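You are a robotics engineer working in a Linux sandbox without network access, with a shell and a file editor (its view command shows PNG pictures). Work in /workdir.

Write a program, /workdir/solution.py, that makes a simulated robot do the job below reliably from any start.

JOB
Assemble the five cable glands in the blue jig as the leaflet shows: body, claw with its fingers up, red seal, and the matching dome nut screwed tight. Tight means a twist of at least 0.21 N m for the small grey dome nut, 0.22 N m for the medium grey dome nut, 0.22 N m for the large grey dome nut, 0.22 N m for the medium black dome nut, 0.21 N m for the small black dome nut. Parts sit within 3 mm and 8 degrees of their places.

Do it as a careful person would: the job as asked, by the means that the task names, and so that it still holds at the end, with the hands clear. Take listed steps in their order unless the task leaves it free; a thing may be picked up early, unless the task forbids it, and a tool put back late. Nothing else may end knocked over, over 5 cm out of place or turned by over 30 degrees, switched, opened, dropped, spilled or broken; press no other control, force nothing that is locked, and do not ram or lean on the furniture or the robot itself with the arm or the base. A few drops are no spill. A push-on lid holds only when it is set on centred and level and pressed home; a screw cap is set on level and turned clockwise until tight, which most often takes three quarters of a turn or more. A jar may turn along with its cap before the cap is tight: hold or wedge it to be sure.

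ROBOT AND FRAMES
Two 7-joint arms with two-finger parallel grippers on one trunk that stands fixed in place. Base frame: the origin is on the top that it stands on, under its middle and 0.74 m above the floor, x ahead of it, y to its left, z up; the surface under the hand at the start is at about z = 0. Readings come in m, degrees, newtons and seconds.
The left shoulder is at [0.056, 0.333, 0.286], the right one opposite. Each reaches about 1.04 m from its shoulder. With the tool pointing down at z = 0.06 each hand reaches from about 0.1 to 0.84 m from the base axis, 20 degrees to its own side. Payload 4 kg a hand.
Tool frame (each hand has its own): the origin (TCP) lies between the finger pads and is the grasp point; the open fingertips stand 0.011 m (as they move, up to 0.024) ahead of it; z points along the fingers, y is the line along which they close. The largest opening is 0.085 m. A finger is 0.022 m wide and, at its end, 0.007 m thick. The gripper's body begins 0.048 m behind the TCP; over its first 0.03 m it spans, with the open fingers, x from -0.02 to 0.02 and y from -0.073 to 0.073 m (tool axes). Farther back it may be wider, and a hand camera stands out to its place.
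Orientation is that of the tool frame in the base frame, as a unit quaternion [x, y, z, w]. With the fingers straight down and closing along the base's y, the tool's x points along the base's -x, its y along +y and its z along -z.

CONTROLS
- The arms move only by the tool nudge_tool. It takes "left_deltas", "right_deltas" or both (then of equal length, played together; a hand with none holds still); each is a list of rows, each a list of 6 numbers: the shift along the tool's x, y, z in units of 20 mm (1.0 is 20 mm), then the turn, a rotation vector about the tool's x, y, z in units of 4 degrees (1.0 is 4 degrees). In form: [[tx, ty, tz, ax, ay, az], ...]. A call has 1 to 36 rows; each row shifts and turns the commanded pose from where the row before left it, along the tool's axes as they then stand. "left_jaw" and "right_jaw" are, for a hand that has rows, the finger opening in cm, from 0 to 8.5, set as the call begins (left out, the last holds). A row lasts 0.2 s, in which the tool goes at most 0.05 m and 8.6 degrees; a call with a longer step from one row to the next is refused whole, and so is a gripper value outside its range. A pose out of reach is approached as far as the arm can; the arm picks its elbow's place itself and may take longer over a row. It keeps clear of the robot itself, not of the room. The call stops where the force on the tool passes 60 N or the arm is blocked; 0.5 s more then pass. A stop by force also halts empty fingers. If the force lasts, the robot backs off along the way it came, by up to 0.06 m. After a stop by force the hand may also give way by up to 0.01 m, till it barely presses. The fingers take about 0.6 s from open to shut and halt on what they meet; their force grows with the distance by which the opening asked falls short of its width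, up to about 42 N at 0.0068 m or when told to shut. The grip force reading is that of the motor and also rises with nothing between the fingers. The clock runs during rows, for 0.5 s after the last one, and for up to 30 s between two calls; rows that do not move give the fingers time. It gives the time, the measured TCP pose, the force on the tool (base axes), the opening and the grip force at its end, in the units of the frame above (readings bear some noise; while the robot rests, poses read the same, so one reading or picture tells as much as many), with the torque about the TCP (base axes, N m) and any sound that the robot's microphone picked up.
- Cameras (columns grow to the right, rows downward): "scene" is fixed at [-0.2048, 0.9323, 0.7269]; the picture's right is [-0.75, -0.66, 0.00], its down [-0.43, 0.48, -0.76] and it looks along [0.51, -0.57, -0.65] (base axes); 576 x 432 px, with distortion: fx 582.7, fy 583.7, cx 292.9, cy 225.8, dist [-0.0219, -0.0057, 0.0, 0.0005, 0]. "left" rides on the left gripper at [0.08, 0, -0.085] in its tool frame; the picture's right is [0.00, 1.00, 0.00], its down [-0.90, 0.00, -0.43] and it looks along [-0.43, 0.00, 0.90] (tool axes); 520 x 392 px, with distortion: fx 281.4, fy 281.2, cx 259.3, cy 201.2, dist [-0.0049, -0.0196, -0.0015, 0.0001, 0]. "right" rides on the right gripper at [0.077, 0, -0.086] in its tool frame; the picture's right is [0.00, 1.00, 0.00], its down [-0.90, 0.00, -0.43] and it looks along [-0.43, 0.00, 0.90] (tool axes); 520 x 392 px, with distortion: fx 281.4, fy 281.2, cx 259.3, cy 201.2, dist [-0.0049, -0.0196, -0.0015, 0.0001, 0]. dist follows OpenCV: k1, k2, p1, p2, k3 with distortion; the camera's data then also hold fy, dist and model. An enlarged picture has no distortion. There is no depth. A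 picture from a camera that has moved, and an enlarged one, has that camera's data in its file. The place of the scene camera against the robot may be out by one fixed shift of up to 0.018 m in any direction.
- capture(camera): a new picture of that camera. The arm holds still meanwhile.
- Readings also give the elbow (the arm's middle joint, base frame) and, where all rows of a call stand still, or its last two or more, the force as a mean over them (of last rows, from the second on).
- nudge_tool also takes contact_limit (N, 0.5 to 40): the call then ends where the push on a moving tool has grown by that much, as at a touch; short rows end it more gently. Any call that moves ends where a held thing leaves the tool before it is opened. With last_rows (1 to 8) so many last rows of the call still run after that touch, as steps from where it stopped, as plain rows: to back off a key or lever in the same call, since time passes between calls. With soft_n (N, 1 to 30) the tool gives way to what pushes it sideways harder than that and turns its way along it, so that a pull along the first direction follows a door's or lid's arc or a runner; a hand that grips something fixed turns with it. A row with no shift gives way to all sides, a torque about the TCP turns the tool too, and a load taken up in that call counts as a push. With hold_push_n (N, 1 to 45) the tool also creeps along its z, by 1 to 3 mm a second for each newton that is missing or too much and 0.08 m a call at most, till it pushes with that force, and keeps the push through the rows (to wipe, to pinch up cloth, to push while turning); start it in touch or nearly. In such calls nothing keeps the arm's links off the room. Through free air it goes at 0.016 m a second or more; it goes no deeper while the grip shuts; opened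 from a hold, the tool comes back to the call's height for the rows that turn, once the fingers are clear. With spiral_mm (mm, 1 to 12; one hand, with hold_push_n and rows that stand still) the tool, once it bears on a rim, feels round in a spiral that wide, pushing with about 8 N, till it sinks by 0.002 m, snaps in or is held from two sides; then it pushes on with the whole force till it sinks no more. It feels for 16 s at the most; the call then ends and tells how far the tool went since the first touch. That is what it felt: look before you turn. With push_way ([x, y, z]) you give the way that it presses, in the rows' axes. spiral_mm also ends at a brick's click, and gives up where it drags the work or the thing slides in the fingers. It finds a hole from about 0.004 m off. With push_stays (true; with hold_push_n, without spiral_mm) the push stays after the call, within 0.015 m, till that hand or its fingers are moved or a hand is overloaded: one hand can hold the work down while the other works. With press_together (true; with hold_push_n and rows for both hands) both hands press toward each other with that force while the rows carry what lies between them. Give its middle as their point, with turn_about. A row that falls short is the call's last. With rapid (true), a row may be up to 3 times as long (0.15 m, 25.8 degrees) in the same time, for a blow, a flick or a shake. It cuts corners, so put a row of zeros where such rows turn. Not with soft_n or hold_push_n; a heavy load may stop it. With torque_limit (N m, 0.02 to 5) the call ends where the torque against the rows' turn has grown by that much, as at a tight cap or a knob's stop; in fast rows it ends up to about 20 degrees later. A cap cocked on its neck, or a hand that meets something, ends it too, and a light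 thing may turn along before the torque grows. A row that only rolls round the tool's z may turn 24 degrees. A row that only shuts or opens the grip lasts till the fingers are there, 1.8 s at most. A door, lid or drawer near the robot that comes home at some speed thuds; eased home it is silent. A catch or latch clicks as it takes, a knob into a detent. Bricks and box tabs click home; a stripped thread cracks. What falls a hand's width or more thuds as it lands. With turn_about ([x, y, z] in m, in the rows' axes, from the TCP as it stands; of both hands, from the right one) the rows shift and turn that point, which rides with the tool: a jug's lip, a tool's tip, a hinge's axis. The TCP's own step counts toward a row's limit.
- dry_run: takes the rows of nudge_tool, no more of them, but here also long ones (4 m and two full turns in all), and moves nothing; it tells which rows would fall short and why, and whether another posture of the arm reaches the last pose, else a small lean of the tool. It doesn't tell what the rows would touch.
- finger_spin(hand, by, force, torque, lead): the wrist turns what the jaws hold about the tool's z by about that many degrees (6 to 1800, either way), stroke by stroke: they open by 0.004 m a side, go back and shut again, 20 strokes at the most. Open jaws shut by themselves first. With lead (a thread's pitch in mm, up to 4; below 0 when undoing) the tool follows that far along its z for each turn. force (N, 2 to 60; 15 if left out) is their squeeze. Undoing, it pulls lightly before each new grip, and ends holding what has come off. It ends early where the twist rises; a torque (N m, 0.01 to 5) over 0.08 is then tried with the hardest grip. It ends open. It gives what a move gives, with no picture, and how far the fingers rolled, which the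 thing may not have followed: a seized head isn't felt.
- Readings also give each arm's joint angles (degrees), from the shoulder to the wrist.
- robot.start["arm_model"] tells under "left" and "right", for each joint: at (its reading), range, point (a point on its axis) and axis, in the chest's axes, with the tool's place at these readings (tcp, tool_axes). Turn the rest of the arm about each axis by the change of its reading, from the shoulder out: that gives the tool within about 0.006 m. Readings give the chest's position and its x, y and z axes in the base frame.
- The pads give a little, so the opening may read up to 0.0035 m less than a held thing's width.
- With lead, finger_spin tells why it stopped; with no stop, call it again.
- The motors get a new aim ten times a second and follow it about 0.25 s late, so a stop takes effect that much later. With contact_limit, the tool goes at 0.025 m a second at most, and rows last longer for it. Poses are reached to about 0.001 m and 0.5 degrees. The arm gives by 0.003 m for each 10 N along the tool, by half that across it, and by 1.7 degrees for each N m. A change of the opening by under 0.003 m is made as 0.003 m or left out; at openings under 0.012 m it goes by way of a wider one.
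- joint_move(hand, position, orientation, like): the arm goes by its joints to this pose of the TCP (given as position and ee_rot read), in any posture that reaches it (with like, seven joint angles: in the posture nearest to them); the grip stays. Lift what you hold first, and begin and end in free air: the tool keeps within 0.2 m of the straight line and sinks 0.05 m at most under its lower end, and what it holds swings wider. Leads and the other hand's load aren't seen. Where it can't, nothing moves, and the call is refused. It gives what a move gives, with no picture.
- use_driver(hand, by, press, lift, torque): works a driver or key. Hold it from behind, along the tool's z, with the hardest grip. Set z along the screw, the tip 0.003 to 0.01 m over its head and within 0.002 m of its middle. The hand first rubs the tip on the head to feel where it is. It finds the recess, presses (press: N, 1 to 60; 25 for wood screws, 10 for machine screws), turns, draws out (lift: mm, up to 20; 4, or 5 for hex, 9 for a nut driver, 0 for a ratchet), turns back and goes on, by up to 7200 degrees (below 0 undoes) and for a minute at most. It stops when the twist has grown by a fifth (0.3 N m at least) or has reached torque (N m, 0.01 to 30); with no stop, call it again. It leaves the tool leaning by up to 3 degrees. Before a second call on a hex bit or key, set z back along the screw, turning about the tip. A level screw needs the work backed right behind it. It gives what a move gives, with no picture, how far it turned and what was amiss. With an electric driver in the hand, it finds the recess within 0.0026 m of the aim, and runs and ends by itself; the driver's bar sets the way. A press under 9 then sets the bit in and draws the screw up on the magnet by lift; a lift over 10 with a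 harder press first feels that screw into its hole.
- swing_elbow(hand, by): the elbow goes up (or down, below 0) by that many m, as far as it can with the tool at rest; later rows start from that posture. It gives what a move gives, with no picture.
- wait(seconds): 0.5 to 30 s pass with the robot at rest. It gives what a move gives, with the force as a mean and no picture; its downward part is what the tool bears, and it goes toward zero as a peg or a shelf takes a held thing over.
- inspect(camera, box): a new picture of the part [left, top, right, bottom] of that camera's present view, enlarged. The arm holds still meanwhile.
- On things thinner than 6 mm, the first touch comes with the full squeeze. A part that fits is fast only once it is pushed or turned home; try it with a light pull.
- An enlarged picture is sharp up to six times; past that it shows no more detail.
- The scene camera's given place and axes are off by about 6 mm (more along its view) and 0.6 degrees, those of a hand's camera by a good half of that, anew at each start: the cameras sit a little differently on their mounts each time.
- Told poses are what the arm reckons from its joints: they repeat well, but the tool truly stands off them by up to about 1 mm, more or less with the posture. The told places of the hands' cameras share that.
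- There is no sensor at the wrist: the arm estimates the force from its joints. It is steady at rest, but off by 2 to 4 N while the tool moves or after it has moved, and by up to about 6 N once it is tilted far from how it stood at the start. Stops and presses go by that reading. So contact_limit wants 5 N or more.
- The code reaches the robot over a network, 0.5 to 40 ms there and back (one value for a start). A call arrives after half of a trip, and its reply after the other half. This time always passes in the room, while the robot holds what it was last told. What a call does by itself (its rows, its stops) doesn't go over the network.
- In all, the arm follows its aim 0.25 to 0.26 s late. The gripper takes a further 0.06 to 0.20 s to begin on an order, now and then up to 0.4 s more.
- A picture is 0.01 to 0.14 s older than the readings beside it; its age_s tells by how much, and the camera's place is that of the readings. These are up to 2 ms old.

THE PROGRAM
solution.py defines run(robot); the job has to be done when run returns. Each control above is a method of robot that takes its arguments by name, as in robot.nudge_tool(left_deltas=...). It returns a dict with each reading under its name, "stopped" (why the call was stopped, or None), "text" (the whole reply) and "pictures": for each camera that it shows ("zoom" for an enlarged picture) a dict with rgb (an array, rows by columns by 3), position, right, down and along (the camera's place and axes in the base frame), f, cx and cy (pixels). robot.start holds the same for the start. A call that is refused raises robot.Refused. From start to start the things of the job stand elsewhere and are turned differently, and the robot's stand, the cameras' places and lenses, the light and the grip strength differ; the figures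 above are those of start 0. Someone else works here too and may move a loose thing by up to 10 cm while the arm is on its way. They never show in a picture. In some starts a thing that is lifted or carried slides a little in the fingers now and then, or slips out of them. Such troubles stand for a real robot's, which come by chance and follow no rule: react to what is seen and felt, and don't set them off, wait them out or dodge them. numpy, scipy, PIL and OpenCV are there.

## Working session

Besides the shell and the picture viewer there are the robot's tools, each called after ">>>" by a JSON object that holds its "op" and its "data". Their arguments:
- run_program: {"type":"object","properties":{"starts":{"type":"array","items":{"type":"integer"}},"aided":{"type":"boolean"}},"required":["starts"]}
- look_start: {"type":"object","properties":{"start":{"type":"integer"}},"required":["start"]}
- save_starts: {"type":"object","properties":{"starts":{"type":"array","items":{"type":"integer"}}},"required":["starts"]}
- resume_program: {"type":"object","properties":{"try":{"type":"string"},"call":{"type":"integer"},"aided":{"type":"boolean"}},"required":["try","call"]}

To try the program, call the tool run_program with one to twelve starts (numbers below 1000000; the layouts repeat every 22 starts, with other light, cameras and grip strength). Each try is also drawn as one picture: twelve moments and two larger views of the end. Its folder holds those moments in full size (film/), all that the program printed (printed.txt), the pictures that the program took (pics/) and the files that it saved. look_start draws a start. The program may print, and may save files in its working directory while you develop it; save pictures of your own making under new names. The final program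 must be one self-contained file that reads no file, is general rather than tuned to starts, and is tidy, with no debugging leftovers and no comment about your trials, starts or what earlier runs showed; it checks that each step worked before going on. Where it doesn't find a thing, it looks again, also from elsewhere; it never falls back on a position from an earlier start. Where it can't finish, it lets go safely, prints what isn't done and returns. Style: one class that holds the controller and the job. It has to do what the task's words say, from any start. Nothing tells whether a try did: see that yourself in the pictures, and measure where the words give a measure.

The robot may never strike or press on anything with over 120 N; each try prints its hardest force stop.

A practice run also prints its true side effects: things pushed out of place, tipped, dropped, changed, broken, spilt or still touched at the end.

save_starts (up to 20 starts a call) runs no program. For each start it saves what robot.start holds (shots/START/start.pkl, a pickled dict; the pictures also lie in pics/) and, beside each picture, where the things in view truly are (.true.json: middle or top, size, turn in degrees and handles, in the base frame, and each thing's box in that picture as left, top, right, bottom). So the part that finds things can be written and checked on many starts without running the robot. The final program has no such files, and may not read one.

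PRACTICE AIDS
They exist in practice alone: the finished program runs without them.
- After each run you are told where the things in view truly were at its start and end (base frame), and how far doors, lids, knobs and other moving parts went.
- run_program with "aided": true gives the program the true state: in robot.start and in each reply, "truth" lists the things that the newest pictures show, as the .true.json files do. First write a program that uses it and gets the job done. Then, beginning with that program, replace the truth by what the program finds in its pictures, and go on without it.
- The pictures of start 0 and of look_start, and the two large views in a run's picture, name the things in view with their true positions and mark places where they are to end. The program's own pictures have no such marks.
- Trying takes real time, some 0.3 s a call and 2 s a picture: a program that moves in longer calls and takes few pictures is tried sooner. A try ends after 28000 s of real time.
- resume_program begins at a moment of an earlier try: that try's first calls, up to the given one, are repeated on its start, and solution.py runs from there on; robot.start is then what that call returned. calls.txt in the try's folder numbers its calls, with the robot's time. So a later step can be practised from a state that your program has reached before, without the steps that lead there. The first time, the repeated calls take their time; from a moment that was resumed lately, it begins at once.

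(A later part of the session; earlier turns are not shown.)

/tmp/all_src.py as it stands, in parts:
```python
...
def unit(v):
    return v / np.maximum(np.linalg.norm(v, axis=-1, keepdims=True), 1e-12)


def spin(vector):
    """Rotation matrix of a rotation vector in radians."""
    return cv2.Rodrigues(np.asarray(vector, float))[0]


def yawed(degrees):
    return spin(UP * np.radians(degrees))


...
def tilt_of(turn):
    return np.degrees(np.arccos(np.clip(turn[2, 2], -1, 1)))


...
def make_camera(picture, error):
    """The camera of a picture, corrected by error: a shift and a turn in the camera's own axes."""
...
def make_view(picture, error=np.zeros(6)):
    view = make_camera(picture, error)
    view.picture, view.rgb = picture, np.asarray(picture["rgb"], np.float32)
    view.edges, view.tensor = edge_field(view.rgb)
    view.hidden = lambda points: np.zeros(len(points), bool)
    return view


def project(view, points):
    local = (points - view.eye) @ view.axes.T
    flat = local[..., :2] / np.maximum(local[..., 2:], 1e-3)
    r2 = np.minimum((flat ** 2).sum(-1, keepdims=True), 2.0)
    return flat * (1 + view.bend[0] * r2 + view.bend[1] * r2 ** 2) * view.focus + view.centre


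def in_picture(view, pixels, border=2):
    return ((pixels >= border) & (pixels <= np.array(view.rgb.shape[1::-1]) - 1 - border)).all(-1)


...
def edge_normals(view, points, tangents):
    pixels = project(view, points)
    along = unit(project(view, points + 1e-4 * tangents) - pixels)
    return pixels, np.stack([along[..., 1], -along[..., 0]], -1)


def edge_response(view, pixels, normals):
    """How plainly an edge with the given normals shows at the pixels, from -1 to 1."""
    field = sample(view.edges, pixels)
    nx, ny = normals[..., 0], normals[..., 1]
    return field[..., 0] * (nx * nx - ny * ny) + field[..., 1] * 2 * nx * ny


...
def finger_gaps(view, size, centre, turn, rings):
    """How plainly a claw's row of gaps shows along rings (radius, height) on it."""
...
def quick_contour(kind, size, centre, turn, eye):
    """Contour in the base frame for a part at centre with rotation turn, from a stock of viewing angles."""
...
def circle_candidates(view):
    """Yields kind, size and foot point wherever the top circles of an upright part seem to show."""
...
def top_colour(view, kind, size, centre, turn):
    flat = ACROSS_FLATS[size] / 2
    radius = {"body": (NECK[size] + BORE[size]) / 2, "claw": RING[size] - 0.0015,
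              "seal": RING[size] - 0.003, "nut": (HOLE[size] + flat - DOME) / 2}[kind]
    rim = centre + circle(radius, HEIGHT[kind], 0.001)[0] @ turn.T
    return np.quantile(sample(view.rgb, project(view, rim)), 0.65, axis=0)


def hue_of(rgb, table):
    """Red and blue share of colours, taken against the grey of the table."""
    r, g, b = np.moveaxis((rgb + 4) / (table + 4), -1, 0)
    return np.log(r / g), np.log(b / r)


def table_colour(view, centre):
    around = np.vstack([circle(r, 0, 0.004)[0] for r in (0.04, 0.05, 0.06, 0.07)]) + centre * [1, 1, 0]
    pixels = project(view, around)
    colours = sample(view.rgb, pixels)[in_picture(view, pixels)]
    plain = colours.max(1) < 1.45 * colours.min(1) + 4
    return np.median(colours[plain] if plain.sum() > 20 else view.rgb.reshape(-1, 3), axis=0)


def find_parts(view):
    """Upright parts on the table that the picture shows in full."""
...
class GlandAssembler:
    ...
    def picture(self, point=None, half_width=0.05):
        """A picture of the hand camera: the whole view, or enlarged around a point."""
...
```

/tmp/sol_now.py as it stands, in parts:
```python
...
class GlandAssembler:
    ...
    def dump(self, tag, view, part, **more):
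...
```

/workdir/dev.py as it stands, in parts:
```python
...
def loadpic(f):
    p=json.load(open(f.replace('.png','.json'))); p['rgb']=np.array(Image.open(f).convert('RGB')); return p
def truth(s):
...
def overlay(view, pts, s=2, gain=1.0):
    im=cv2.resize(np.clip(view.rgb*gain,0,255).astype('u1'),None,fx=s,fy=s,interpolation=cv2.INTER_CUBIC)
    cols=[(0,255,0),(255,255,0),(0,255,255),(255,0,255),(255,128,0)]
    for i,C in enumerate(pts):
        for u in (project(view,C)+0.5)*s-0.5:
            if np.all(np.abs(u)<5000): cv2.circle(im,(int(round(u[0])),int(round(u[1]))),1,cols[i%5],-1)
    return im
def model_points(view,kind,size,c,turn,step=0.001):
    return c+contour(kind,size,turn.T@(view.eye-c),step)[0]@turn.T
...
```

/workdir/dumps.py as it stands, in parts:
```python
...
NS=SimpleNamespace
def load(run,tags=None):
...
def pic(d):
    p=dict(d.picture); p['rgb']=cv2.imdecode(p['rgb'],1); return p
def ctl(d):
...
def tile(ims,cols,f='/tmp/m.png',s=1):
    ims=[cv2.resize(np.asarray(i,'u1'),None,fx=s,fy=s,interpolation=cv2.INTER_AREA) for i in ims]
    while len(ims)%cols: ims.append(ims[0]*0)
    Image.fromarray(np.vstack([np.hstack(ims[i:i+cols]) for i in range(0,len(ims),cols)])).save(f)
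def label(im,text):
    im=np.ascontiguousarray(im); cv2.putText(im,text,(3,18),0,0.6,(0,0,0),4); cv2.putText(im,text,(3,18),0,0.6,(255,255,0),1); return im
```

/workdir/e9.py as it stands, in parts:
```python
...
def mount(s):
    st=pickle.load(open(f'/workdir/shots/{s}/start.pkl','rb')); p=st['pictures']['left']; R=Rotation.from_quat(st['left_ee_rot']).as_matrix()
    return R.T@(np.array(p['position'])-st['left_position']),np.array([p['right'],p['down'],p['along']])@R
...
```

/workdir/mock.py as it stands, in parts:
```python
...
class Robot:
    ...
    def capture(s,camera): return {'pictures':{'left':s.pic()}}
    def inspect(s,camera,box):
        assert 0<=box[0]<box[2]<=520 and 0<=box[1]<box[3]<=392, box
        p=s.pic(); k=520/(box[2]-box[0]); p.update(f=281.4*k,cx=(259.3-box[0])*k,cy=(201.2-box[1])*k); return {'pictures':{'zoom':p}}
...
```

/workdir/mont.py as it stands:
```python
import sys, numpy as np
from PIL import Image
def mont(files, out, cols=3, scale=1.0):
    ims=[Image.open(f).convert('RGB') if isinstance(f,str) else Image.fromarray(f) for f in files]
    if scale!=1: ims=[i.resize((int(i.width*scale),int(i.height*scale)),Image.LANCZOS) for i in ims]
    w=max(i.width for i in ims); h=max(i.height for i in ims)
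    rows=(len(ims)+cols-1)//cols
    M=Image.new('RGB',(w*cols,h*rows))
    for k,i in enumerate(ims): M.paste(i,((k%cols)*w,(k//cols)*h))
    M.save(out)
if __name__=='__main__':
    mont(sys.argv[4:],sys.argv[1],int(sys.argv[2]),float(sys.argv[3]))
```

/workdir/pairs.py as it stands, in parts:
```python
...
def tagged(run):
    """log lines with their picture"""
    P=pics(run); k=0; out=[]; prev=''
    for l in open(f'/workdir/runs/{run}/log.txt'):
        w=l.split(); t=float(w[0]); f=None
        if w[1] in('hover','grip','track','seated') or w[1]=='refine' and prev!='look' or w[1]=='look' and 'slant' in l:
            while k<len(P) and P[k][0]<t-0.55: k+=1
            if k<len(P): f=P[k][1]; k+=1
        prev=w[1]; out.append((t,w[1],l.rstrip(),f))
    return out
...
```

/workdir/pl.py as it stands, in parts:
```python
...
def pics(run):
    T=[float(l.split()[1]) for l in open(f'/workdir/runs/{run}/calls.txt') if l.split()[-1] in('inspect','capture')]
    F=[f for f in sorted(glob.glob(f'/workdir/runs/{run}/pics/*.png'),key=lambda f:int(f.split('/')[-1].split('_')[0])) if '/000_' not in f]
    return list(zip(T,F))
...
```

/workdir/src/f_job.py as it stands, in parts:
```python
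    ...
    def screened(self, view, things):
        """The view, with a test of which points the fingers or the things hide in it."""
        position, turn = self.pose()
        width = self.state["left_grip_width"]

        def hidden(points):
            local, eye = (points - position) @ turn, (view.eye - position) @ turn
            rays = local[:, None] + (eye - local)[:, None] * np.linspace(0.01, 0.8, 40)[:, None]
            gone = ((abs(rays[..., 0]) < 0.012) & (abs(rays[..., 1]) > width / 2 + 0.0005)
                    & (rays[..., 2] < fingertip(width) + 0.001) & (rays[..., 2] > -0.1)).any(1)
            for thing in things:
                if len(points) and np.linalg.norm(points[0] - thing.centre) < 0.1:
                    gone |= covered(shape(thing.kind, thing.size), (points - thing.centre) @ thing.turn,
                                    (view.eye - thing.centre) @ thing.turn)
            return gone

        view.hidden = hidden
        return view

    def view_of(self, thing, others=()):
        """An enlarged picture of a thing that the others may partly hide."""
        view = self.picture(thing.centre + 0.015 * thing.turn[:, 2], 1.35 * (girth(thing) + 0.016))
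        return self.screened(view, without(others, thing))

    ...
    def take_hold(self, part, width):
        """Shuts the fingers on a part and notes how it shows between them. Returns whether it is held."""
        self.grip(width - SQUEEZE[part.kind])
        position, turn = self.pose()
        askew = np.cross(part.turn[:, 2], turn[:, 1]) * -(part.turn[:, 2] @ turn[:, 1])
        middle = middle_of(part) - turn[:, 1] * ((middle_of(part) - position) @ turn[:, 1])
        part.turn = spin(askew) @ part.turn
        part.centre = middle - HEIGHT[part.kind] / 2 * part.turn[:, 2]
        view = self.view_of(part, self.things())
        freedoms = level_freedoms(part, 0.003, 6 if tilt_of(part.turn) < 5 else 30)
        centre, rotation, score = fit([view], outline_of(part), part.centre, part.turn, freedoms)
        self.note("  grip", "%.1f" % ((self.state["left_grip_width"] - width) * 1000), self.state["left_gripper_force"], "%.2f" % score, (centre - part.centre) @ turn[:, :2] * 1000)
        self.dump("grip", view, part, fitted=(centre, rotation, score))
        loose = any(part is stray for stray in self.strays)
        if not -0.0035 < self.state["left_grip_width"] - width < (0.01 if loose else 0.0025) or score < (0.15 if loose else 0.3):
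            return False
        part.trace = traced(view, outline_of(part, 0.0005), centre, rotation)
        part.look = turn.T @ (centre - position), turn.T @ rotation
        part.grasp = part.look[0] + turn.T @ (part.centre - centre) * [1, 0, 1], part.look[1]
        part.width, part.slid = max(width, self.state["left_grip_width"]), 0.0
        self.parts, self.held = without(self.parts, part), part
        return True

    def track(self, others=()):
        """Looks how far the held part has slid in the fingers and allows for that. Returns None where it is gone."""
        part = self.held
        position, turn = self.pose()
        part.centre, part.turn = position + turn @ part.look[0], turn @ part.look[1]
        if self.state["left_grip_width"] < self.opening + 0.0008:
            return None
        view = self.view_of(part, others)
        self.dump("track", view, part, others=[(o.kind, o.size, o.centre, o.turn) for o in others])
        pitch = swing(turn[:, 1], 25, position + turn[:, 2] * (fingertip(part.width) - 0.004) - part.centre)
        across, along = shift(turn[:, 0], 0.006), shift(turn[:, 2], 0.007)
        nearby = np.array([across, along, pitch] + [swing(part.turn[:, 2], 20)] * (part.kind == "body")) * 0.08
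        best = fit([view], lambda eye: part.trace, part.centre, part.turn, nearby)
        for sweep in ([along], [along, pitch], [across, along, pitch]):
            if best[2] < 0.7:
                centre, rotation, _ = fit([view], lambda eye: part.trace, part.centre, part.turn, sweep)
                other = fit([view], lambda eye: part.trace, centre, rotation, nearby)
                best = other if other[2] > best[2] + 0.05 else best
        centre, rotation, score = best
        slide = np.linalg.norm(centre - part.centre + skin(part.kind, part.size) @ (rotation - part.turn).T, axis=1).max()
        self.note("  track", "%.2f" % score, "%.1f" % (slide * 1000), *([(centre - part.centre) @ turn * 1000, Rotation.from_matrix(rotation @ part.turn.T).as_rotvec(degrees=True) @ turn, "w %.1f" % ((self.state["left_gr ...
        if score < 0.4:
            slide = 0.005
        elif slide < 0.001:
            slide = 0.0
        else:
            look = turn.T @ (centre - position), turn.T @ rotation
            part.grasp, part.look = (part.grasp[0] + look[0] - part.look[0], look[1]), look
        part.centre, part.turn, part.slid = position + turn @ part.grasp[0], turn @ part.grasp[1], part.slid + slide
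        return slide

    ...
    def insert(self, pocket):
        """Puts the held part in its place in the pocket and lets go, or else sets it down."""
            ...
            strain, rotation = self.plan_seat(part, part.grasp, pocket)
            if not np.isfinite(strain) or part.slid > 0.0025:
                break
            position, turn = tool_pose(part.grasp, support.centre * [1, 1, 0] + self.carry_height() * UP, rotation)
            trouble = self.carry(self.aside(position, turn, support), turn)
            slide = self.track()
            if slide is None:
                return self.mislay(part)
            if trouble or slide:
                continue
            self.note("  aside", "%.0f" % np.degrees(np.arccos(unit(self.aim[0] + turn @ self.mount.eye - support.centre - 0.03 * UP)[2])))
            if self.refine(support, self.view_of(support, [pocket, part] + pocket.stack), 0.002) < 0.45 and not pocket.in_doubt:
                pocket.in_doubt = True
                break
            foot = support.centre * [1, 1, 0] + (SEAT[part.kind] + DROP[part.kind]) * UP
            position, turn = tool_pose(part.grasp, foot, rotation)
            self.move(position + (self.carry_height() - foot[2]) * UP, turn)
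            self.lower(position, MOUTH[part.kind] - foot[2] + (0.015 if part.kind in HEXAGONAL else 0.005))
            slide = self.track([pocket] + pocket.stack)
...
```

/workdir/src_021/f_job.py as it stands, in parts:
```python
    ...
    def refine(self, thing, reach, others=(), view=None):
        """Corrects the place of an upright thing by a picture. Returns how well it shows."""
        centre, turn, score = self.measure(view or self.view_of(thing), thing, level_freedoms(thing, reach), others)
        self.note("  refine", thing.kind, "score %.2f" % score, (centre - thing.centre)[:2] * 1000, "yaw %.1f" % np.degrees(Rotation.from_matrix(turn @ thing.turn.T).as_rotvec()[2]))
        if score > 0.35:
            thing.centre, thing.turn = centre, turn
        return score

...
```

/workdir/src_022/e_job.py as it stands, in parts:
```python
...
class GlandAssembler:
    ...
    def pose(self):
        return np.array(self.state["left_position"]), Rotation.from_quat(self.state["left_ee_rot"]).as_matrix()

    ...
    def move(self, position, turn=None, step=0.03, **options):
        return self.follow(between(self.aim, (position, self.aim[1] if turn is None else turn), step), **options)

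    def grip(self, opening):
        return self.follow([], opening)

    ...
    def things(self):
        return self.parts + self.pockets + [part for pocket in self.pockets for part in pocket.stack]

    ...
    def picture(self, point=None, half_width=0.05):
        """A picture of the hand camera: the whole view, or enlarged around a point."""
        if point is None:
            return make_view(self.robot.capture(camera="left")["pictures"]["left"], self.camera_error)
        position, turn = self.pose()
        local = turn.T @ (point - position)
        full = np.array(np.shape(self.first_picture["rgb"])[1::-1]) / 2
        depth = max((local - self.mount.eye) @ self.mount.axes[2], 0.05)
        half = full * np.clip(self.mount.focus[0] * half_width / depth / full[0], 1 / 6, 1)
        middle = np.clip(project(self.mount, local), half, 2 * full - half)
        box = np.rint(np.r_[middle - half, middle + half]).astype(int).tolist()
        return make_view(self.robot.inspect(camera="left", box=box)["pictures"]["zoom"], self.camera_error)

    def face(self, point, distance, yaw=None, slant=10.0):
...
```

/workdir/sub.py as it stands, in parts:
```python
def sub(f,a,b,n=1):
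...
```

```bash
cd /workdir; sed -n 70,124p runs/024_start38/log.txt | cut -c1-260; cat pl.py; grep -n " 1[89][0-9]\.[0-9] s\| 20[0-9]\.[0-9] s" runs/024_start38/calls.txt | tr '\n' ';'
```

```text
174 look body 0 [0.525, -0.009] body0:0.85 slant 9
174   refine body 0.86 [-0.067, 0.272]
174   plan ('0.96', 0.014, np.True_, -12)
181   hover 0.72 [-0.204, 0.322]
184   lower left 0.3 [-0.99, 0.2] [0.4, -0.2, 2.5] None
185   grip -0.4 17.8 0.66 [-0.134, 0.041]
186   carry 0 0.3 17 gap 0.012
190   track 0.60 0.7
190   aside 14
190   refine pocket 0.81 [0.145, 0.082]
194   lower left 3.2 [-0.08, 0.172] [0.6, -0.4, 0.3] stopped in row 5 (left hand): the force on the tool changed by as much as was asked; the commanded pose now lies on the row's line, as far along as the tool got
194   track 0.56 0.9
194   carry 0 1 3 gap 0.026
196   track 0.52 0.8
196   aside 14
196   refine pocket 0.82 [-0.18, -0.22]
200   lower left 2.8 [0.4, -0.008] [1.0, -0.6, 2.7] stopped in row 5 (left hand): the force on the tool changed by as much as was asked; the commanded pose now lies on the row's line, as far along as the tool got
200   track 0.61 1.9 [-1.46, -0.0, 1.12] [-0.02, -1.0, -0.1] w -0.4
202   seated body 0 0.52 [-2.71, 0.01] tilt 5.3 0.44
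202   MISLAID body 0 [0.292, 0.449, 0.006] None
202 STEP body 0 False False
204 examine body 0 [0.292, 0.449, 0.021] [([0.288, 0.444, -0.002], 8, 0.63), ([0.291, 0.449, 0.027], 170, 0.56), ([0.291, 0.45, 0.024], 141, 0.51)]
210   close [([0.288, 0.443, -0.004], 12, 0.57), ([0.292, 0.458, -0.004], 22, 0.52), ([0.291, 0.449, 0.028], 169, 0.5)]
216   close [([0.288, 0.444, -0.001], 12, 0.45), ([0.291, 0.458, -0.002], 22, 0.39), ([0.291, 0.449, 0.03], 170, 0.39)]
216   pinned [0.288, 0.444, -0.001] tilt 12 0.45 low -3.5
224   close [([0.289, 0.365, 0.002], 21, 0.45), ([0.285, 0.375, 0.034], 160, 0.34), ([0.283, 0.374, 0.001], 13, 0.31)]
238   close [([0.301, 0.372, -0.006], 20, 0.48), ([0.292, 0.361, -0.007], 24, 0.47), ([0.3, 0.388, -0.007], 33, 0.39)]
238   pinned [0.301, 0.372, -0.006] tilt 20 0.48 low -10.7
238   rescue None
245 examine body 0 [0.296, 0.372, 0.008] [([0.291, 0.292, 0.0], 14, 0.63), ([0.285, 0.296, 0.001], 21, 0.62), ([0.286, 0.296, 0.001], 18, 0.61)]
251   close [([0.291, 0.293, 0.027], 166, 0.44), ([0.287, 0.301, 0.001], 23, 0.44), ([0.29, 0.29, -0.006], 17, 0.41)]
260   close [([0.286, 0.301, 0.004], 25, 0.34), ([0.289, 0.289, 0.008], 19, 0.33), ([0.292, 0.293, 0.03], 167, 0.32)]
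260   pinned [0.294, 0.292, 0.032] tilt 161 0.35 low -1.0
266 examine body 0 [0.292, 0.275, 0.0] [([0.286, 0.299, 0.0], 18, 0.66), ([0.295, 0.295, -0.0], 6, 0.66), ([0.294, 0.305, 0.002], 25, 0.61)]
272   close [([0.296, 0.295, 0.031], 167, 0.46), ([0.289, 0.299, 0.004], 16, 0.43), ([0.29, 0.288, 0.0], 19, 0.42)]
278   close [([0.296, 0.295, 0.03], 168, 0.35), ([0.289, 0.289, 0.0], 18, 0.35), ([0.293, 0.299, 0.032], 152, 0.27)]
278   pinned [0.296, 0.295, 0.03] tilt 168 0.35 low -1.9
285 examine body 0 [0.292, 0.505, 0.0] [([0.248, 0.45, 0.017], 103, 0.56), ([0.257, 0.448, 0.011], 79, 0.52), ([0.286, 0.432, -0.001], 22, 0.47)]
290   close [([0.292, 0.449, 0.032], 169, 0.48), ([0.291, 0.448, 0.0], 3, 0.41), ([0.246, 0.447, 0.006], 95, 0.4)]
298   close [([0.292, 0.449, 0.012], 1, 0.48), ([0.292, 0.449, 0.032], 169, 0.4), ([0.296, 0.45, 0.044], 165, 0.3)]
298   pinned [0.292, 0.449, 0.012] tilt 1 0.48 low 11.7
298   rescue ('1.11', np.float64(0.026), 0.047, -1, [0.0, -0.0, 0.042])
317   lower left -0.5 [-0.371, -0.298] [0.1, -0.6, 2.0] None
318   grip -0.4 17.4 0.42 [0.28, -1.29]
320   set down [0.402, 0.474, 0.041] tilt 0 lean -1 0.5
320   carry 0 1 4 gap 0.030
322   track 0.82 0.6
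325   lower left 1.4 [0.621, -0.019] [-0.4, -0.5, 5.2] None
325   track 0.67 1.0 [0.603, -0.0, -0.628] [0.01, 0.132, 0.675] w -0.4
328   MISLAID body 0 [0.403, 0.476, 0.002] None
330 examine body 0 [0.403, 0.476, 0.017] [([0.402, 0.475, -0.002], 2, 0.85), ([0.404, 0.477, 0.028], 165, 0.77), ([0.405, 0.48, 0.026], 9, 0.68)]
334   close [([0.402, 0.474, -0.0], 1, 0.84), ([0.402, 0.475, 0.025], 175, 0.72)]
341   close [([0.402, 0.475, 0.0], 0, 0.8), ([0.402, 0.475, 0.026], 177, 0.65), ([0.397, 0.478, 0.031], 141, 0.4)]
341   pinned [0.402, 0.475, 0.0] tilt 0 0.80 low 0.3
341 RECOVERED body 0 [0.402, 0.475, 0.0]
import sys,glob
from mont import mont
def pics(run):
    T=[float(l.split()[1]) for l in open(f'/workdir/runs/{run}/calls.txt') if l.split()[-1] in('inspect','capture')]
    F=[f for f in sorted(glob.glob(f'/workdir/runs/{run}/pics/*.png'),key=lambda f:int(f.split('/')[-1].split('_')[0])) if '/000_' not in f]
    return list(zip(T,F))
if __name__=='__main__':
    run=sys.argv[1]; sel=[]
    for r in sys.argv[2].split(','):
        t0,t1=map(float,r.split('-')); sel+=[(t,f) for t,f in pics(run) if t0<=t<=t1]
    print([(t,f.split('/')[-1][:-4]) for t,f in sel])
    mont([f for _,f in sel],'/tmp/m.png',int(sys.argv[3]) if len(sys.argv)>3 else 4,float(sys.argv[4]) if len(sys.argv)>4 else 0.8)
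137:137 180.6 s nudge_tool;138:138 180.7 s inspect;139:139 183.7 s nudge_tool;140:140 184.6 s nudge_tool;141:141 184.6 s inspect;142:142 185.9 s nudge_tool;143:143 190.0 s nudge_tool;144:144 190.1 s inspect;145:145 190.3 s inspect;146:146 191.5 s nudge_tool;147:147 192.2 s nudge_tool;148:148 193.9 s nudge_tool;149:149 193.9 s inspect;150:150 195.7 s nudge_tool;151:151 195.8 s inspect;152:152 195.9 s inspect;153:153 197.1 s nudge_tool;154:154 197.8 s nudge_tool;155:155 199.7 s nudge_tool;156:156 199.7 s inspect;157:157 200.9 s nudge_tool;158:158 202.0 s nudge_tool;159:159 202.1 s inspect;160:160 204.2 s joint_move;161:161 204.3 s inspect;
```

```bash
cd /workdir; cat > e23.py <<'EOF'
from dumps import *
D=[d for d in load('024_start38',('grip','track')) if 184<d.t<201]
ims=[]
for d in D:
    g=ctl(d); v=g.picture(); p=NS(**d.part)
    if d.tag=='grip': c,r,_=d.fitted
    else: c,r=p.centre,p.turn
    print(d.tag,d.t,c.round(4),np.degrees(np.arctan2(r[1,0],r[0,0]))%60,tilt_of(r),[np.degrees(np.arctan2(k.turn[1,0],k.turn[0,0]))%60 for k in g.pockets[:1]])
    pts=[model_points(v,'body',0,c,r,0.002)]
    if d.tag=='track' and d.others:
        k=d.others[0]; pts.append(model_points(v,'pocket',0,k[2],k[3],0.002))
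    ims.append(label(overlay(v,pts,2,1.3)[100:700,200:840],'%s %.0f'%(d.tag,d.t)))
tile(ims,3,s=0.8)
EOF
python3 e23.py
```

```text
grip 184.6 [ 0.5244 -0.009   0.    ] 33.91502272540184 0.12146357041294108 [np.float64(29.979999932193373)]
track 190.0 [0.2351 0.4171 0.0485] 30.149516910453553 0.21004424574345512 [np.float64(29.979999932193373)]
track 193.9 [0.2918 0.4495 0.0112] 29.678963737023853 0.16584842405655595 [np.float64(29.979999932193373)]
track 195.7 [0.2365 0.4169 0.0479] 29.681882863845427 0.24874557109812037 [np.float64(29.979999932193373)]
track 199.7 [0.2921 0.4491 0.0108] 29.678963737023853 0.16584842405655595 [np.float64(29.979999932193373)]
```

View /tmp/m.png

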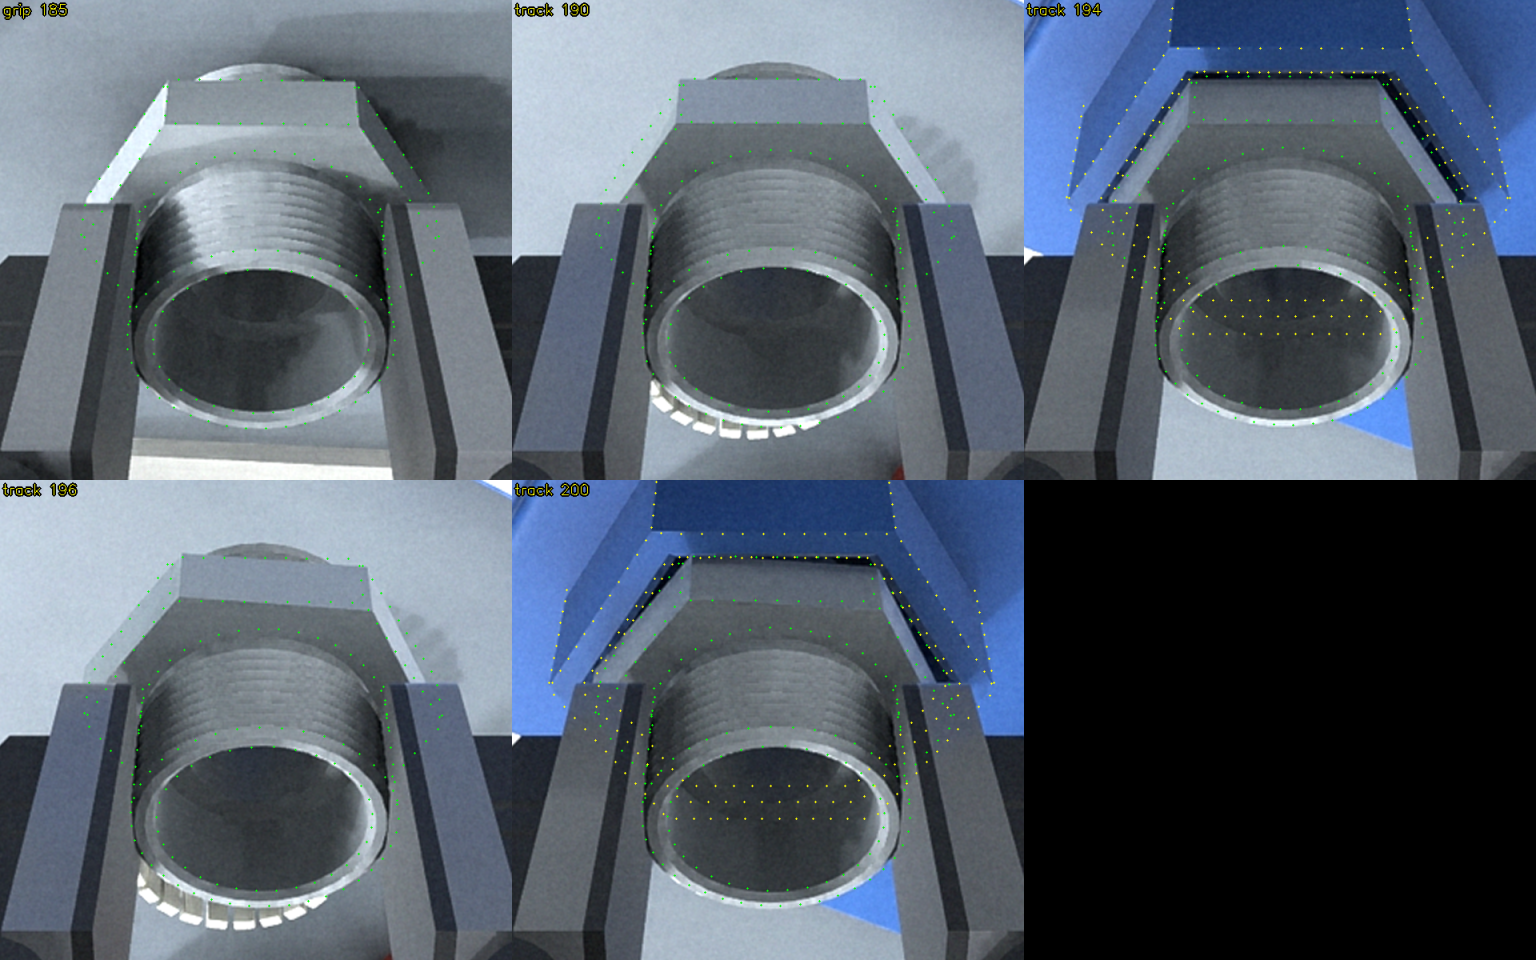

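```bash
cd /workdir; cp -r src src_024; cat sub.py; cat > /tmp/p1.py <<'EOF'
import sys; sys.path.insert(0,'/workdir')
from sub import sub
E='/workdir/src/e_job.py'; F='/workdir/src/f_job.py'
sub(E,'''        if point is None:
            return make_view(self.robot.capture(camera="left")["pictures"]["left"], self.camera_error)
''','''        if point is None:
            return self.viewed(self.robot.capture(camera="left")["pictures"]["left"])
''')
sub(E,'''        return make_view(self.robot.inspect(camera="left", box=box)["pictures"]["zoom"], self.camera_error)
''','''        return self.viewed(self.robot.inspect(camera="left", box=box)["pictures"]["zoom"])

    def viewed(self, picture):
        """The view of a picture, with the tool's pose at its moment: the arm may still be settling after a move."""
        view = make_view(picture, self.camera_error)
        turn = view.axes.T @ self.mount.axes
        view.tool = view.eye - turn @ self.mount.eye, turn
        return view
''')
sub(F,'''        position, turn = self.pose()
        width = self.state["left_grip_width"]

        def hidden''','''        position, turn = view.tool
        width = self.state["left_grip_width"]

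        def hidden''')
sub(F,'''        self.grip(width - SQUEEZE[part.kind])
        position, turn = self.pose()
''','''        self.grip(width - SQUEEZE[part.kind])
        view = self.view_of(part, self.things())
        position, turn = view.tool
''')
sub(F,'''        part.centre = middle - HEIGHT[part.kind] / 2 * part.turn[:, 2]
        view = self.view_of(part, self.things())
''','''        part.centre = middle - HEIGHT[part.kind] / 2 * part.turn[:, 2]
''')
sub(F,'''        view = self.view_of(part, others)
        self.dump("track", view, part, others=[(o.kind, o.size, o.centre, o.turn) for o in others])
''','''        view = self.view_of(part, others)
        position, turn = view.tool
        part.centre, part.turn = position + turn @ part.look[0], turn @ part.look[1]
        self.dump("track", view, part, others=[(o.kind, o.size, o.centre, o.turn) for o in others])
''')
EOF
python3 /tmp/p1.py
cat > e24.py <<'EOF'
from dumps import *
rows=[]
for run in sys.argv[2:]:
    D=load(run,('grip','track'))
    M=[]
    for d in D:
        P,R=ctl(d).pose(); c=make_camera(d.picture,d.error); M.append(np.r_[R.T@(c.eye-P),Rotation.from_matrix(c.axes@R).as_rotvec()])
    M=np.median(M,0); mount=NS(eye=M[:3],axes=spin(M[3:]))
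    for d in D:
        g=ctl(d); g.mount=mount; g.picture=lambda *a,**k: g.viewed(pic(d)); part=NS(**d.part)
        P,R=g.picture().tool
        if d.tag=='grip':
            c,r,_=d.fitted; look=R.T@(c-P),R.T@r; grasp=look; slid=0; continue
        part.look=look; part.grasp=grasp; part.slid=slid; g.held=part; g.opening=0
        N=[]; g.note=lambda *a:N.append(a)
        s=g.track([NS(kind=k,size=z,centre=c,turn=t) for k,z,c,t in d.others]); look,grasp,slid=part.look,part.grasp,part.slid
        rows.append((run,d.t,part.kind,part.size,bool(d.others),s,N[-1]))
pickle.dump(rows,open(sys.argv[1],'wb'))
EOF
cat > e25.py <<'EOF'
import pickle,numpy as np
R=pickle.load(open('/tmp/a.pkl','rb'))+pickle.load(open('/tmp/b.pkl','rb')); print(len(R))
print(np.quantile([float(r[6][2]) for r in R],[.5,.75,.85,.9,.95]))
for r in R:
    if float(r[6][2])>=0.5 or float(r[6][1])<0.5: print(r[0][9:],'%.0f'%r[1],r[2],r[3],'S'*r[4],*[np.round(x,1) if isinstance(x,np.ndarray) else x for x in r[6][1:]])
EOF
(python3 e24.py /tmp/a.pkl 024_start{23,24,25,29} & python3 e24.py /tmp/b.pkl 024_start{30,33,34,38}; wait); python3 e25.py
```

```text
def sub(f,a,b,n=1):
    s=open(f).read(); assert s.count(a)>=1,(f,a); assert n is None or s.count(a)==n,(f,a,s.count(a)); open(f,'w').write(s.replace(a,b))
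518
[0.1 0.2 0.3 0.3 0.6]
23 1826 seal 2  0.80 0.5
24 326 claw 0  0.81 1.5 [-0.7  0.  -0.7] [-0.  -2.9  0. ] w -0.5
25 159 body 1  0.65 0.7
25 160 body 1  0.56 0.6
25 163 body 1  0.59 0.6
25 166 body 1  0.54 0.5
25 202 body 0 S 0.67 0.6
25 263 claw 1 S 0.67 3.5 [-0.6  0.  -3.3] [-0.  -0.7  0. ] w -1.3
25 402 seal 1 S 0.90 4.6 [ 0.6 -0.   4.2] [-0.   1.1 -0. ] w -1.9
25 916 nut 0  0.85 2.5 [ 1.3  0.  -2.1] [ 0.   0.3 -0. ] w -0.3
25 918 nut 0  0.86 0.5
29 134 body 1  0.78 1.0 [ 0. -0.  0.] [ 0.5 -0.1  2.3] w -1.4
29 139 body 1 S 0.67 0.5
29 241 body 0 S 0.80 0.7
29 434 claw 0  0.75 1.0 [-0.2 -0.  -1. ] [0.  0.2 0. ] w -1.2
29 480 claw 0  0.45 0.6 [-0.4  0.   0.2] [-0.  -0.9 -0. ] w -0.7
29 586 seal 0  0.79 0.5
30 121 body 2 S 0.69 0.5
30 363 seal 1  0.78 0.6
30 814 nut 1  0.80 0.5
33 134 body 1 S 0.83 1.0
33 519 claw 0  0.72 1.7 [ 0.4  0.  -1.1] [ 0.   3.1 -0. ] w -0.8
34 217 body 0  0.73 2.0 [ 0.2  0.  -0.4] [ 2.1 -0.9  3.5] w -0.4
34 298 body 0  0.73 1.3 [-0.2 -0.   0.4] [ 0.  -0.1  3.1] w -1.2
34 299 body 0  0.77 0.7
34 302 body 0  0.82 0.8
34 305 body 0  0.79 0.7
38 148 body 1 S 0.71 0.7
38 165 body 1  0.81 1.8 [-0.2 -0.   0.3] [-0.  -0.4 -3.8] w -1.5
38 196 body 0  0.74 1.2 [-0.1  0.   0.2] [ 0.7 -0.6  3.2] w -0.4
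38 483 claw 1  0.63 1.3 [-1.2 -0.   0.2] [ 0.   1.1 -0. ] w -0.8
38 485 claw 1  0.68 0.8
38 486 claw 1  0.67 0.8
38 487 claw 1  0.66 0.7
38 488 claw 1  0.67 0.8
38 492 claw 1  0.64 0.6
38 2009 nut 1  0.82 4.6 [2.8 0.  3.1] [0. 1. 0.] w 0.0
```

```bash
cd /workdir; cat > /tmp/p2.py <<'EOF'
import sys; sys.path.insert(0,'/workdir')
from sub import sub
F='/workdir/src/f_job.py'
sub(F,'''        elif slide < 0.001:
            slide = 0.0
''','''        elif slide < 0.0005:
            slide = 0.0
''')
sub(F,'''            if trouble or slide:
                continue
''','''            if trouble or slide > 0.001:
                continue
''')
EOF
python3 /tmp/p2.py
cat > e26.py <<'EOF'
from dumps import *
from pl import pics
run=sys.argv[1]; pt=np.array([float(sys.argv[2]),float(sys.argv[3]),0.0]); kind=sys.argv[4]; size=int(sys.argv[5])
err=load(run,('grip',))[0].error
ims=[]
for t,f in pics(run):
    p=loadpic(f)
    c=make_camera(p,err); c.rgb=p['rgb']
    u=project(c,pt[None]+0.01*UP)
    if not in_picture(c,u,15)[0] or ((pt-c.eye)@c.axes[1])/((pt-c.eye)@c.axes[2])>CLEAR_OF_FINGERS: continue
    if 'zoom' not in f: continue
    v=make_view(p,err)
    cands=[(k,z,x) for k,z,x in circle_candidates(v) if np.linalg.norm(x-pt)<0.008]
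    info=[]
    for k,z,x in cands:
        if (k,z)!=(kind,size): continue
        table=table_colour(v,x); col=top_colour(v,k,z,x,np.eye(3)); 
        pts,tg=quick_contour(k,z,x,np.eye(3),v.eye); px,n=edge_normals(v,pts,tg)
        info.append(('shade %.2f'%np.log((col.mean()+1)/(table.mean()+1)),'score %.2f'%edge_response(v,px,n).mean(),'gaps %.2f'%finger_gaps(v,z,x,np.eye(3),[(RING[z]-0.0015,HEIGHT[k])])))
    print(t,f.split('/')[-1],'slant %.0f dist %.2f'%(np.degrees(np.arccos(unit(v.eye-pt)[2])),np.linalg.norm(v.eye-pt)),[(k,z) for k,z,_ in cands],info,[(q.kind,q.size) for q in find_parts(v) if np.linalg.norm(q.centre-pt)<0.01])
    x,y=u[0].astype(int); im=np.pad(p['rgb'],((60,60),(60,60),(0,0)))[y:y+120,x:x+120]
    ims.append(label(cv2.resize(im,None,fx=2,fy=2,interpolation=cv2.INTER_CUBIC),'%.0f'%t))
    if len(ims)>=18: break
tile(ims,6)
EOF
python3 e26.py 024_start34 0.132 0.327 claw 0
```

```text
67.9 060_zoom.png slant 25 dist 0.43 [('claw', 0), ('claw', 0), ('claw', 1), ('claw', 2), ('seal', 0), ('seal', 0), ('seal', 1), ('seal', 2), ('nut', 1)] [('shade 0.33', 'score 0.67', 'gaps 0.34'), ('shade -0.39', 'score 0.36', 'gaps 0.01')] [('claw', 0)]
194.6 169_zoom.png slant 16 dist 0.23 [('body', 0), ('claw', 0), ('claw', 0), ('claw', 1), ('seal', 0), ('seal', 1), ('nut', 0), ('nut', 1), ('nut', 1), ('nut', 2), ('nut', 2)] [('shade 0.30', 'score 0.67', 'gaps 0.32'), ('shade -0.54', 'score 0.31', 'gaps 0.04')] []
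205.4 173_zoom.png slant 56 dist 0.22 [('claw', 0), ('seal', 0)] [('shade 0.45', 'score 0.53', 'gaps 0.24')] []
209.6 176_zoom.png slant 63 dist 0.18 [] [] []
393.5 334_zoom.png slant 39 dist 0.22 [('claw', 0), ('claw', 1), ('seal', 0), ('seal', 1), ('nut', 0), ('nut', 1)] [('shade 0.22', 'score 0.61', 'gaps 0.35')] []
396.4 336_zoom.png slant 31 dist 0.36 [('claw', 0), ('claw', 1), ('seal', 0), ('seal', 0), ('seal', 1), ('nut', 0), ('nut', 1)] [('shade 0.26', 'score 0.61', 'gaps 0.31')] []
401.6 339_zoom.png slant 31 dist 0.36 [('claw', 0), ('claw', 0), ('claw', 1), ('seal', 0), ('seal', 0), ('seal', 1), ('nut', 0), ('nut', 1)] [('shade 0.29', 'score 0.60', 'gaps 0.32'), ('shade -0.21', 'score 0.37', 'gaps 0.08')] []
411.2 341_zoom.png slant 19 dist 0.23 [('body', 0), ('claw', 0), ('claw', 0), ('claw', 1), ('seal', 0), ('seal', 0), ('seal', 1), ('nut', 0), ('nut', 1), ('nut', 1), ('nut', 2), ('nut', 2)] [('shade 0.24', 'score 0.66', 'gaps 0.32'), ('shade -0.46', 'score 0.20', 'gaps 0.04')] []
475.8 390_zoom.png slant 25 dist 0.44 [('claw', 0), ('claw', 0), ('claw', 1), ('seal', 0), ('seal', 1), ('nut', 0), ('nut', 1)] [('shade -0.30', 'score 0.42', 'gaps 0.03'), ('shade 0.34', 'score 0.62', 'gaps 0.34')] []
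479.8 392_zoom.png slant 15 dist 0.39 [('body', 0), ('body', 1), ('claw', 0), ('claw', 1), ('seal', 0), ('seal', 1), ('nut', 0), ('nut', 1), ('nut', 1), ('nut', 2), ('nut', 2)] [('shade 0.30', 'score 0.72', 'gaps 0.35')] []
487.7 394_zoom.png slant 23 dist 0.40 [('body', 1), ('claw', 0), ('claw', 0), ('claw', 1), ('claw', 2), ('seal', 0), ('seal', 0), ('seal', 1), ('nut', 0), ('nut', 1), ('nut', 2)] [('shade 0.30', 'score 0.69', 'gaps 0.30'), ('shade -0.43', 'score 0.34', 'gaps 0.02')] []
509.6 407_zoom.png slant 26 dist 0.43 [('claw', 0), ('claw', 1), ('seal', 0), ('seal', 0), ('seal', 1), ('nut', 0), ('nut', 1)] [('shade 0.31', 'score 0.71', 'gaps 0.33')] [('claw', 0)]
529.2 414_zoom.png slant 38 dist 0.47 [('claw', 0), ('seal', 0), ('seal', 1), ('nut', 1), ('nut', 1)] [('shade 0.27', 'score 0.53', 'gaps 0.33')] []
537.0 418_zoom.png slant 39 dist 0.22 [('claw', 0), ('claw', 1), ('seal', 0), ('seal', 1), ('seal', 1), ('nut', 0), ('nut', 1)] [('shade 0.30', 'score 0.70', 'gaps 0.32')] []
539.5 420_zoom.png slant 31 dist 0.36 [('claw', 0), ('claw', 1), ('claw', 2), ('seal', 0), ('seal', 0), ('seal', 1), ('seal', 2), ('nut', 0), ('nut', 1)] [('shade 0.32', 'score 0.64', 'gaps 0.30')] [('claw', 0)]
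544.2 422_zoom.png slant 31 dist 0.36 [('claw', 0), ('claw', 0), ('claw', 1), ('seal', 0), ('seal', 0), ('seal', 1), ('nut', 0), ('nut', 1)] [('shade 0.32', 'score 0.60', 'gaps 0.33'), ('shade -0.16', 'score 0.39', 'gaps 0.08')] [('claw', 0)]
547.6 424_zoom.png slant 39 dist 0.22 [('claw', 0), ('claw', 1), ('seal', 0), ('seal', 0), ('seal', 1), ('nut', 0), ('nut', 1)] [('shade 0.21', 'score 0.63', 'gaps 0.35')] []
551.0 426_zoom.png slant 31 dist 0.36 [('claw', 0), ('claw', 1), ('claw', 2), ('seal', 0), ('seal', 0), ('seal', 1), ('seal', 1), ('nut', 0), ('nut', 1)] [('shade 0.33', 'score 0.66', 'gaps 0.34')] [('claw', 0)]
```

View /tmp/m.png

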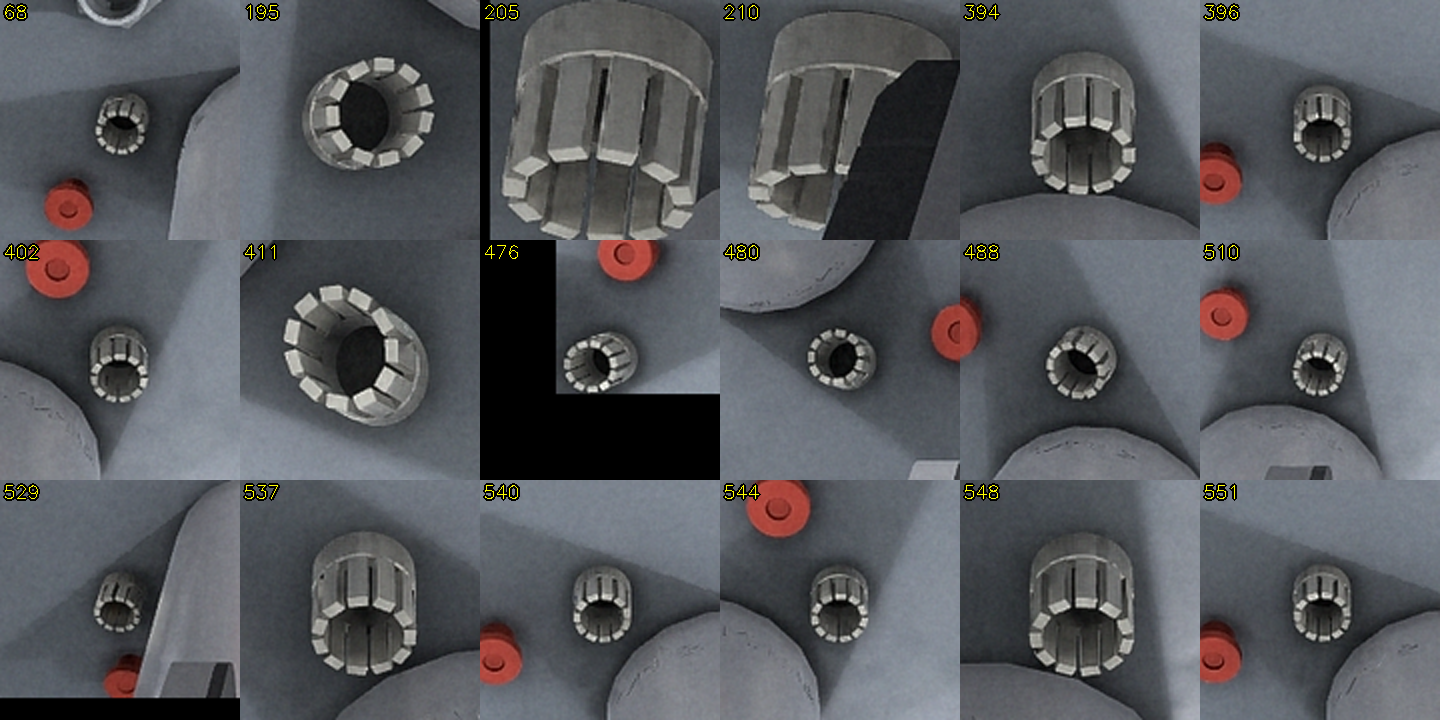

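```bash
cd /workdir; cat > e27.py <<'EOF'
from dumps import *
from pl import pics
rows=[]
for run in sys.argv[2:]:
    s=int(run.split('start')[1]); T=truth(s)
    L=open(f'runs/{run}/log.txt').read().splitlines()
    a=[l for l in L if ' adjust ' in l]; ta=float(a[-1].split()[0]); m=re.findall(r'\[([^\]]*)\]',a[-1]); err=np.r_[np.array(eval('['+m[0]+']'))/1000,np.radians(eval('['+m[1]+']'))]
    ts=float([l for l in L if ' survey ' in l][0].split()[0])
    looks=[float(l.split()[0]) for l in L if ' look ' in l][:22]
    for t,f in pics(run):
        if 'zoom' not in f or not (ta+1<t<=ts+1 or any(abs(t-x)<0.7 for x in looks)): continue
        v=make_view(loadpic(f),err)
        for k,z,x in circle_candidates(v):
            table=table_colour(v,x); col=top_colour(v,k,z,x,np.eye(3)); red,blue=hue_of(col,table)
            if (red>0.5)!=(k=='seal') or blue>0.6: continue
            best=-1
            for yaw in range(0,60 if k in HEXAGONAL else 1,5):
                pts,tg=quick_contour(k,z,x,yawed(yaw),v.eye); px,n=edge_normals(v,pts,tg); best=max(best,edge_response(v,px,n).mean())
            if best<0.38: continue
            near=[q for q in T if np.linalg.norm(q.xy-x[:2])<0.003 and (q.kind,q.size)==(k,z)]
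            other=[q for q in T if np.linalg.norm(q.xy-x[:2])<0.03]
            gaps=finger_gaps(v,z,x,np.eye(3),[(RING[z]-0.0015,HEIGHT[k])]) if k=='claw' else 0
            rows.append(dict(run=run,t=t,f=f,kind=k,size=z,x=x,true=bool(near),black=bool(near) and near[0].black,other=[(q.kind,q.size) for q in other],score=best,gaps=gaps,shade=np.log((col.mean()+1)/(table.mean()+1)),col=col,table=table,red=red,blue=blue))
pickle.dump(rows,open(sys.argv[1],'wb'))
EOF
time (python3 e27.py /tmp/a.pkl 024_start{23,24,25,29} 021_start{10,17,18} 022_start9 & python3 e27.py /tmp/b.pkl 024_start{30,33,34,38} 021_start20 022_start{13,15} 020_start0; wait)
cat > e28.py <<'EOF'
import pickle,numpy as np
R=pickle.load(open('/tmp/a.pkl','rb'))+pickle.load(open('/tmp/b.pkl','rb')); print(len(R))
q=lambda a:np.quantile(a,[0,.01,.05,.5,.95,.99,1]).round(2) if len(a) else None
for k in ('body','nut'):
    for b in (0,1): S=[r for r in R if r['kind']==k and r['true'] and r['black']==b]; print(k,b,len(S),'shade',q([r['shade'] for r in S]))
for k in ('claw','seal'):
    S=[r for r in R if r['kind']==k and r['true']]; print(k,len(S),'shade',q([r['shade'] for r in S]),'gaps',q([r['gaps'] for r in S]),'score',q([r['score'] for r in S]),'red',q([r['red'] for r in S]))
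S=[r for r in R if r['kind']=='claw' and not r['true'] and r['gaps']>0.08]
for r in sorted(S,key=lambda r:-r['gaps']): 
    if not(r['other'] and r['other'][0][0]=='claw' ) and r['shade']<0.3: print(r['run'],r['t'],r['size'],r['x'][:2].round(3),r['other'],'score %.2f gaps %.2f shade %.2f'%(r['score'],r['gaps'],r['shade']))
EOF
python3 e28.py
```

```text
5579
body 0 140 shade [0.26 0.28 0.34 0.45 0.64 0.68 0.71]
body 1 102 shade [-1.32 -0.87 -0.74 -0.61 -0.42 -0.39 -0.36]
nut 0 114 shade [0.23 0.26 0.3  0.43 0.57 0.63 0.64]
nut 1 9 shade [-0.65 -0.64 -0.62 -0.51 -0.36 -0.34 -0.34]
claw 264 shade [0.18 0.21 0.38 0.6  0.74 0.79 1.03] gaps [0.13 0.14 0.17 0.24 0.37 0.41 0.45] score [0.43 0.46 0.52 0.69 0.84 0.88 0.9 ] red [-0.03  0.01  0.02  0.05  0.08  0.09  0.09]
seal 273 shade [-0.31 -0.26 -0.2  -0.13  0.02  0.08  0.13] gaps [0. 0. 0. 0. 0. 0. 0.] score [0.42 0.47 0.53 0.86 0.93 0.94 0.95] red [0.71 0.76 0.83 0.95 0.99 1.   1.01]
024_start38 55.3 0 [0.131 0.578] [] score 0.46 gaps 0.15 shade 0.28
024_start25 249.5 0 [0.138 0.486] [] score 0.39 gaps 0.14 shade -1.03
024_start34 55.5 0 [0.21  0.507] [] score 0.40 gaps 0.12 shade -1.02
024_start33 55.6 1 [0.173 0.493] [] score 0.52 gaps 0.10 shade -0.84
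022_start9 586.8 2 [0.283 0.471] [] score 0.43 gaps 0.09 shade 0.21
024_start24 40.7 0 [0.547 0.5  ] [] score 0.40 gaps 0.09 shade -0.70
024_start24 54.9 0 [0.436 0.641] [('body', 1)] score 0.41 gaps 0.09 shade -0.87
021_start10 37.8 0 [0.571 0.551] [] score 0.38 gaps 0.09 shade -0.09
022_start9 34.8 0 [0.565 0.569] [] score 0.39 gaps 0.09 shade -0.27
024_start24 51.6 0 [0.366 0.379] [('body', 0)] score 0.63 gaps 0.08 shade -0.66
024_start23 38.5 0 [0.55  0.321] [] score 0.43 gaps 0.08 shade -1.06
024_start23 51.8 0 [0.448 0.636] [('body', 0)] score 0.45 gaps 0.08 shade -0.29
021_start18 136.3 0 [0.189 0.512] [('body', 0)] score 0.39 gaps 0.08 shade -0.04
real	2m3.548s
user	3m54.905s
sys	0m3.041s
```

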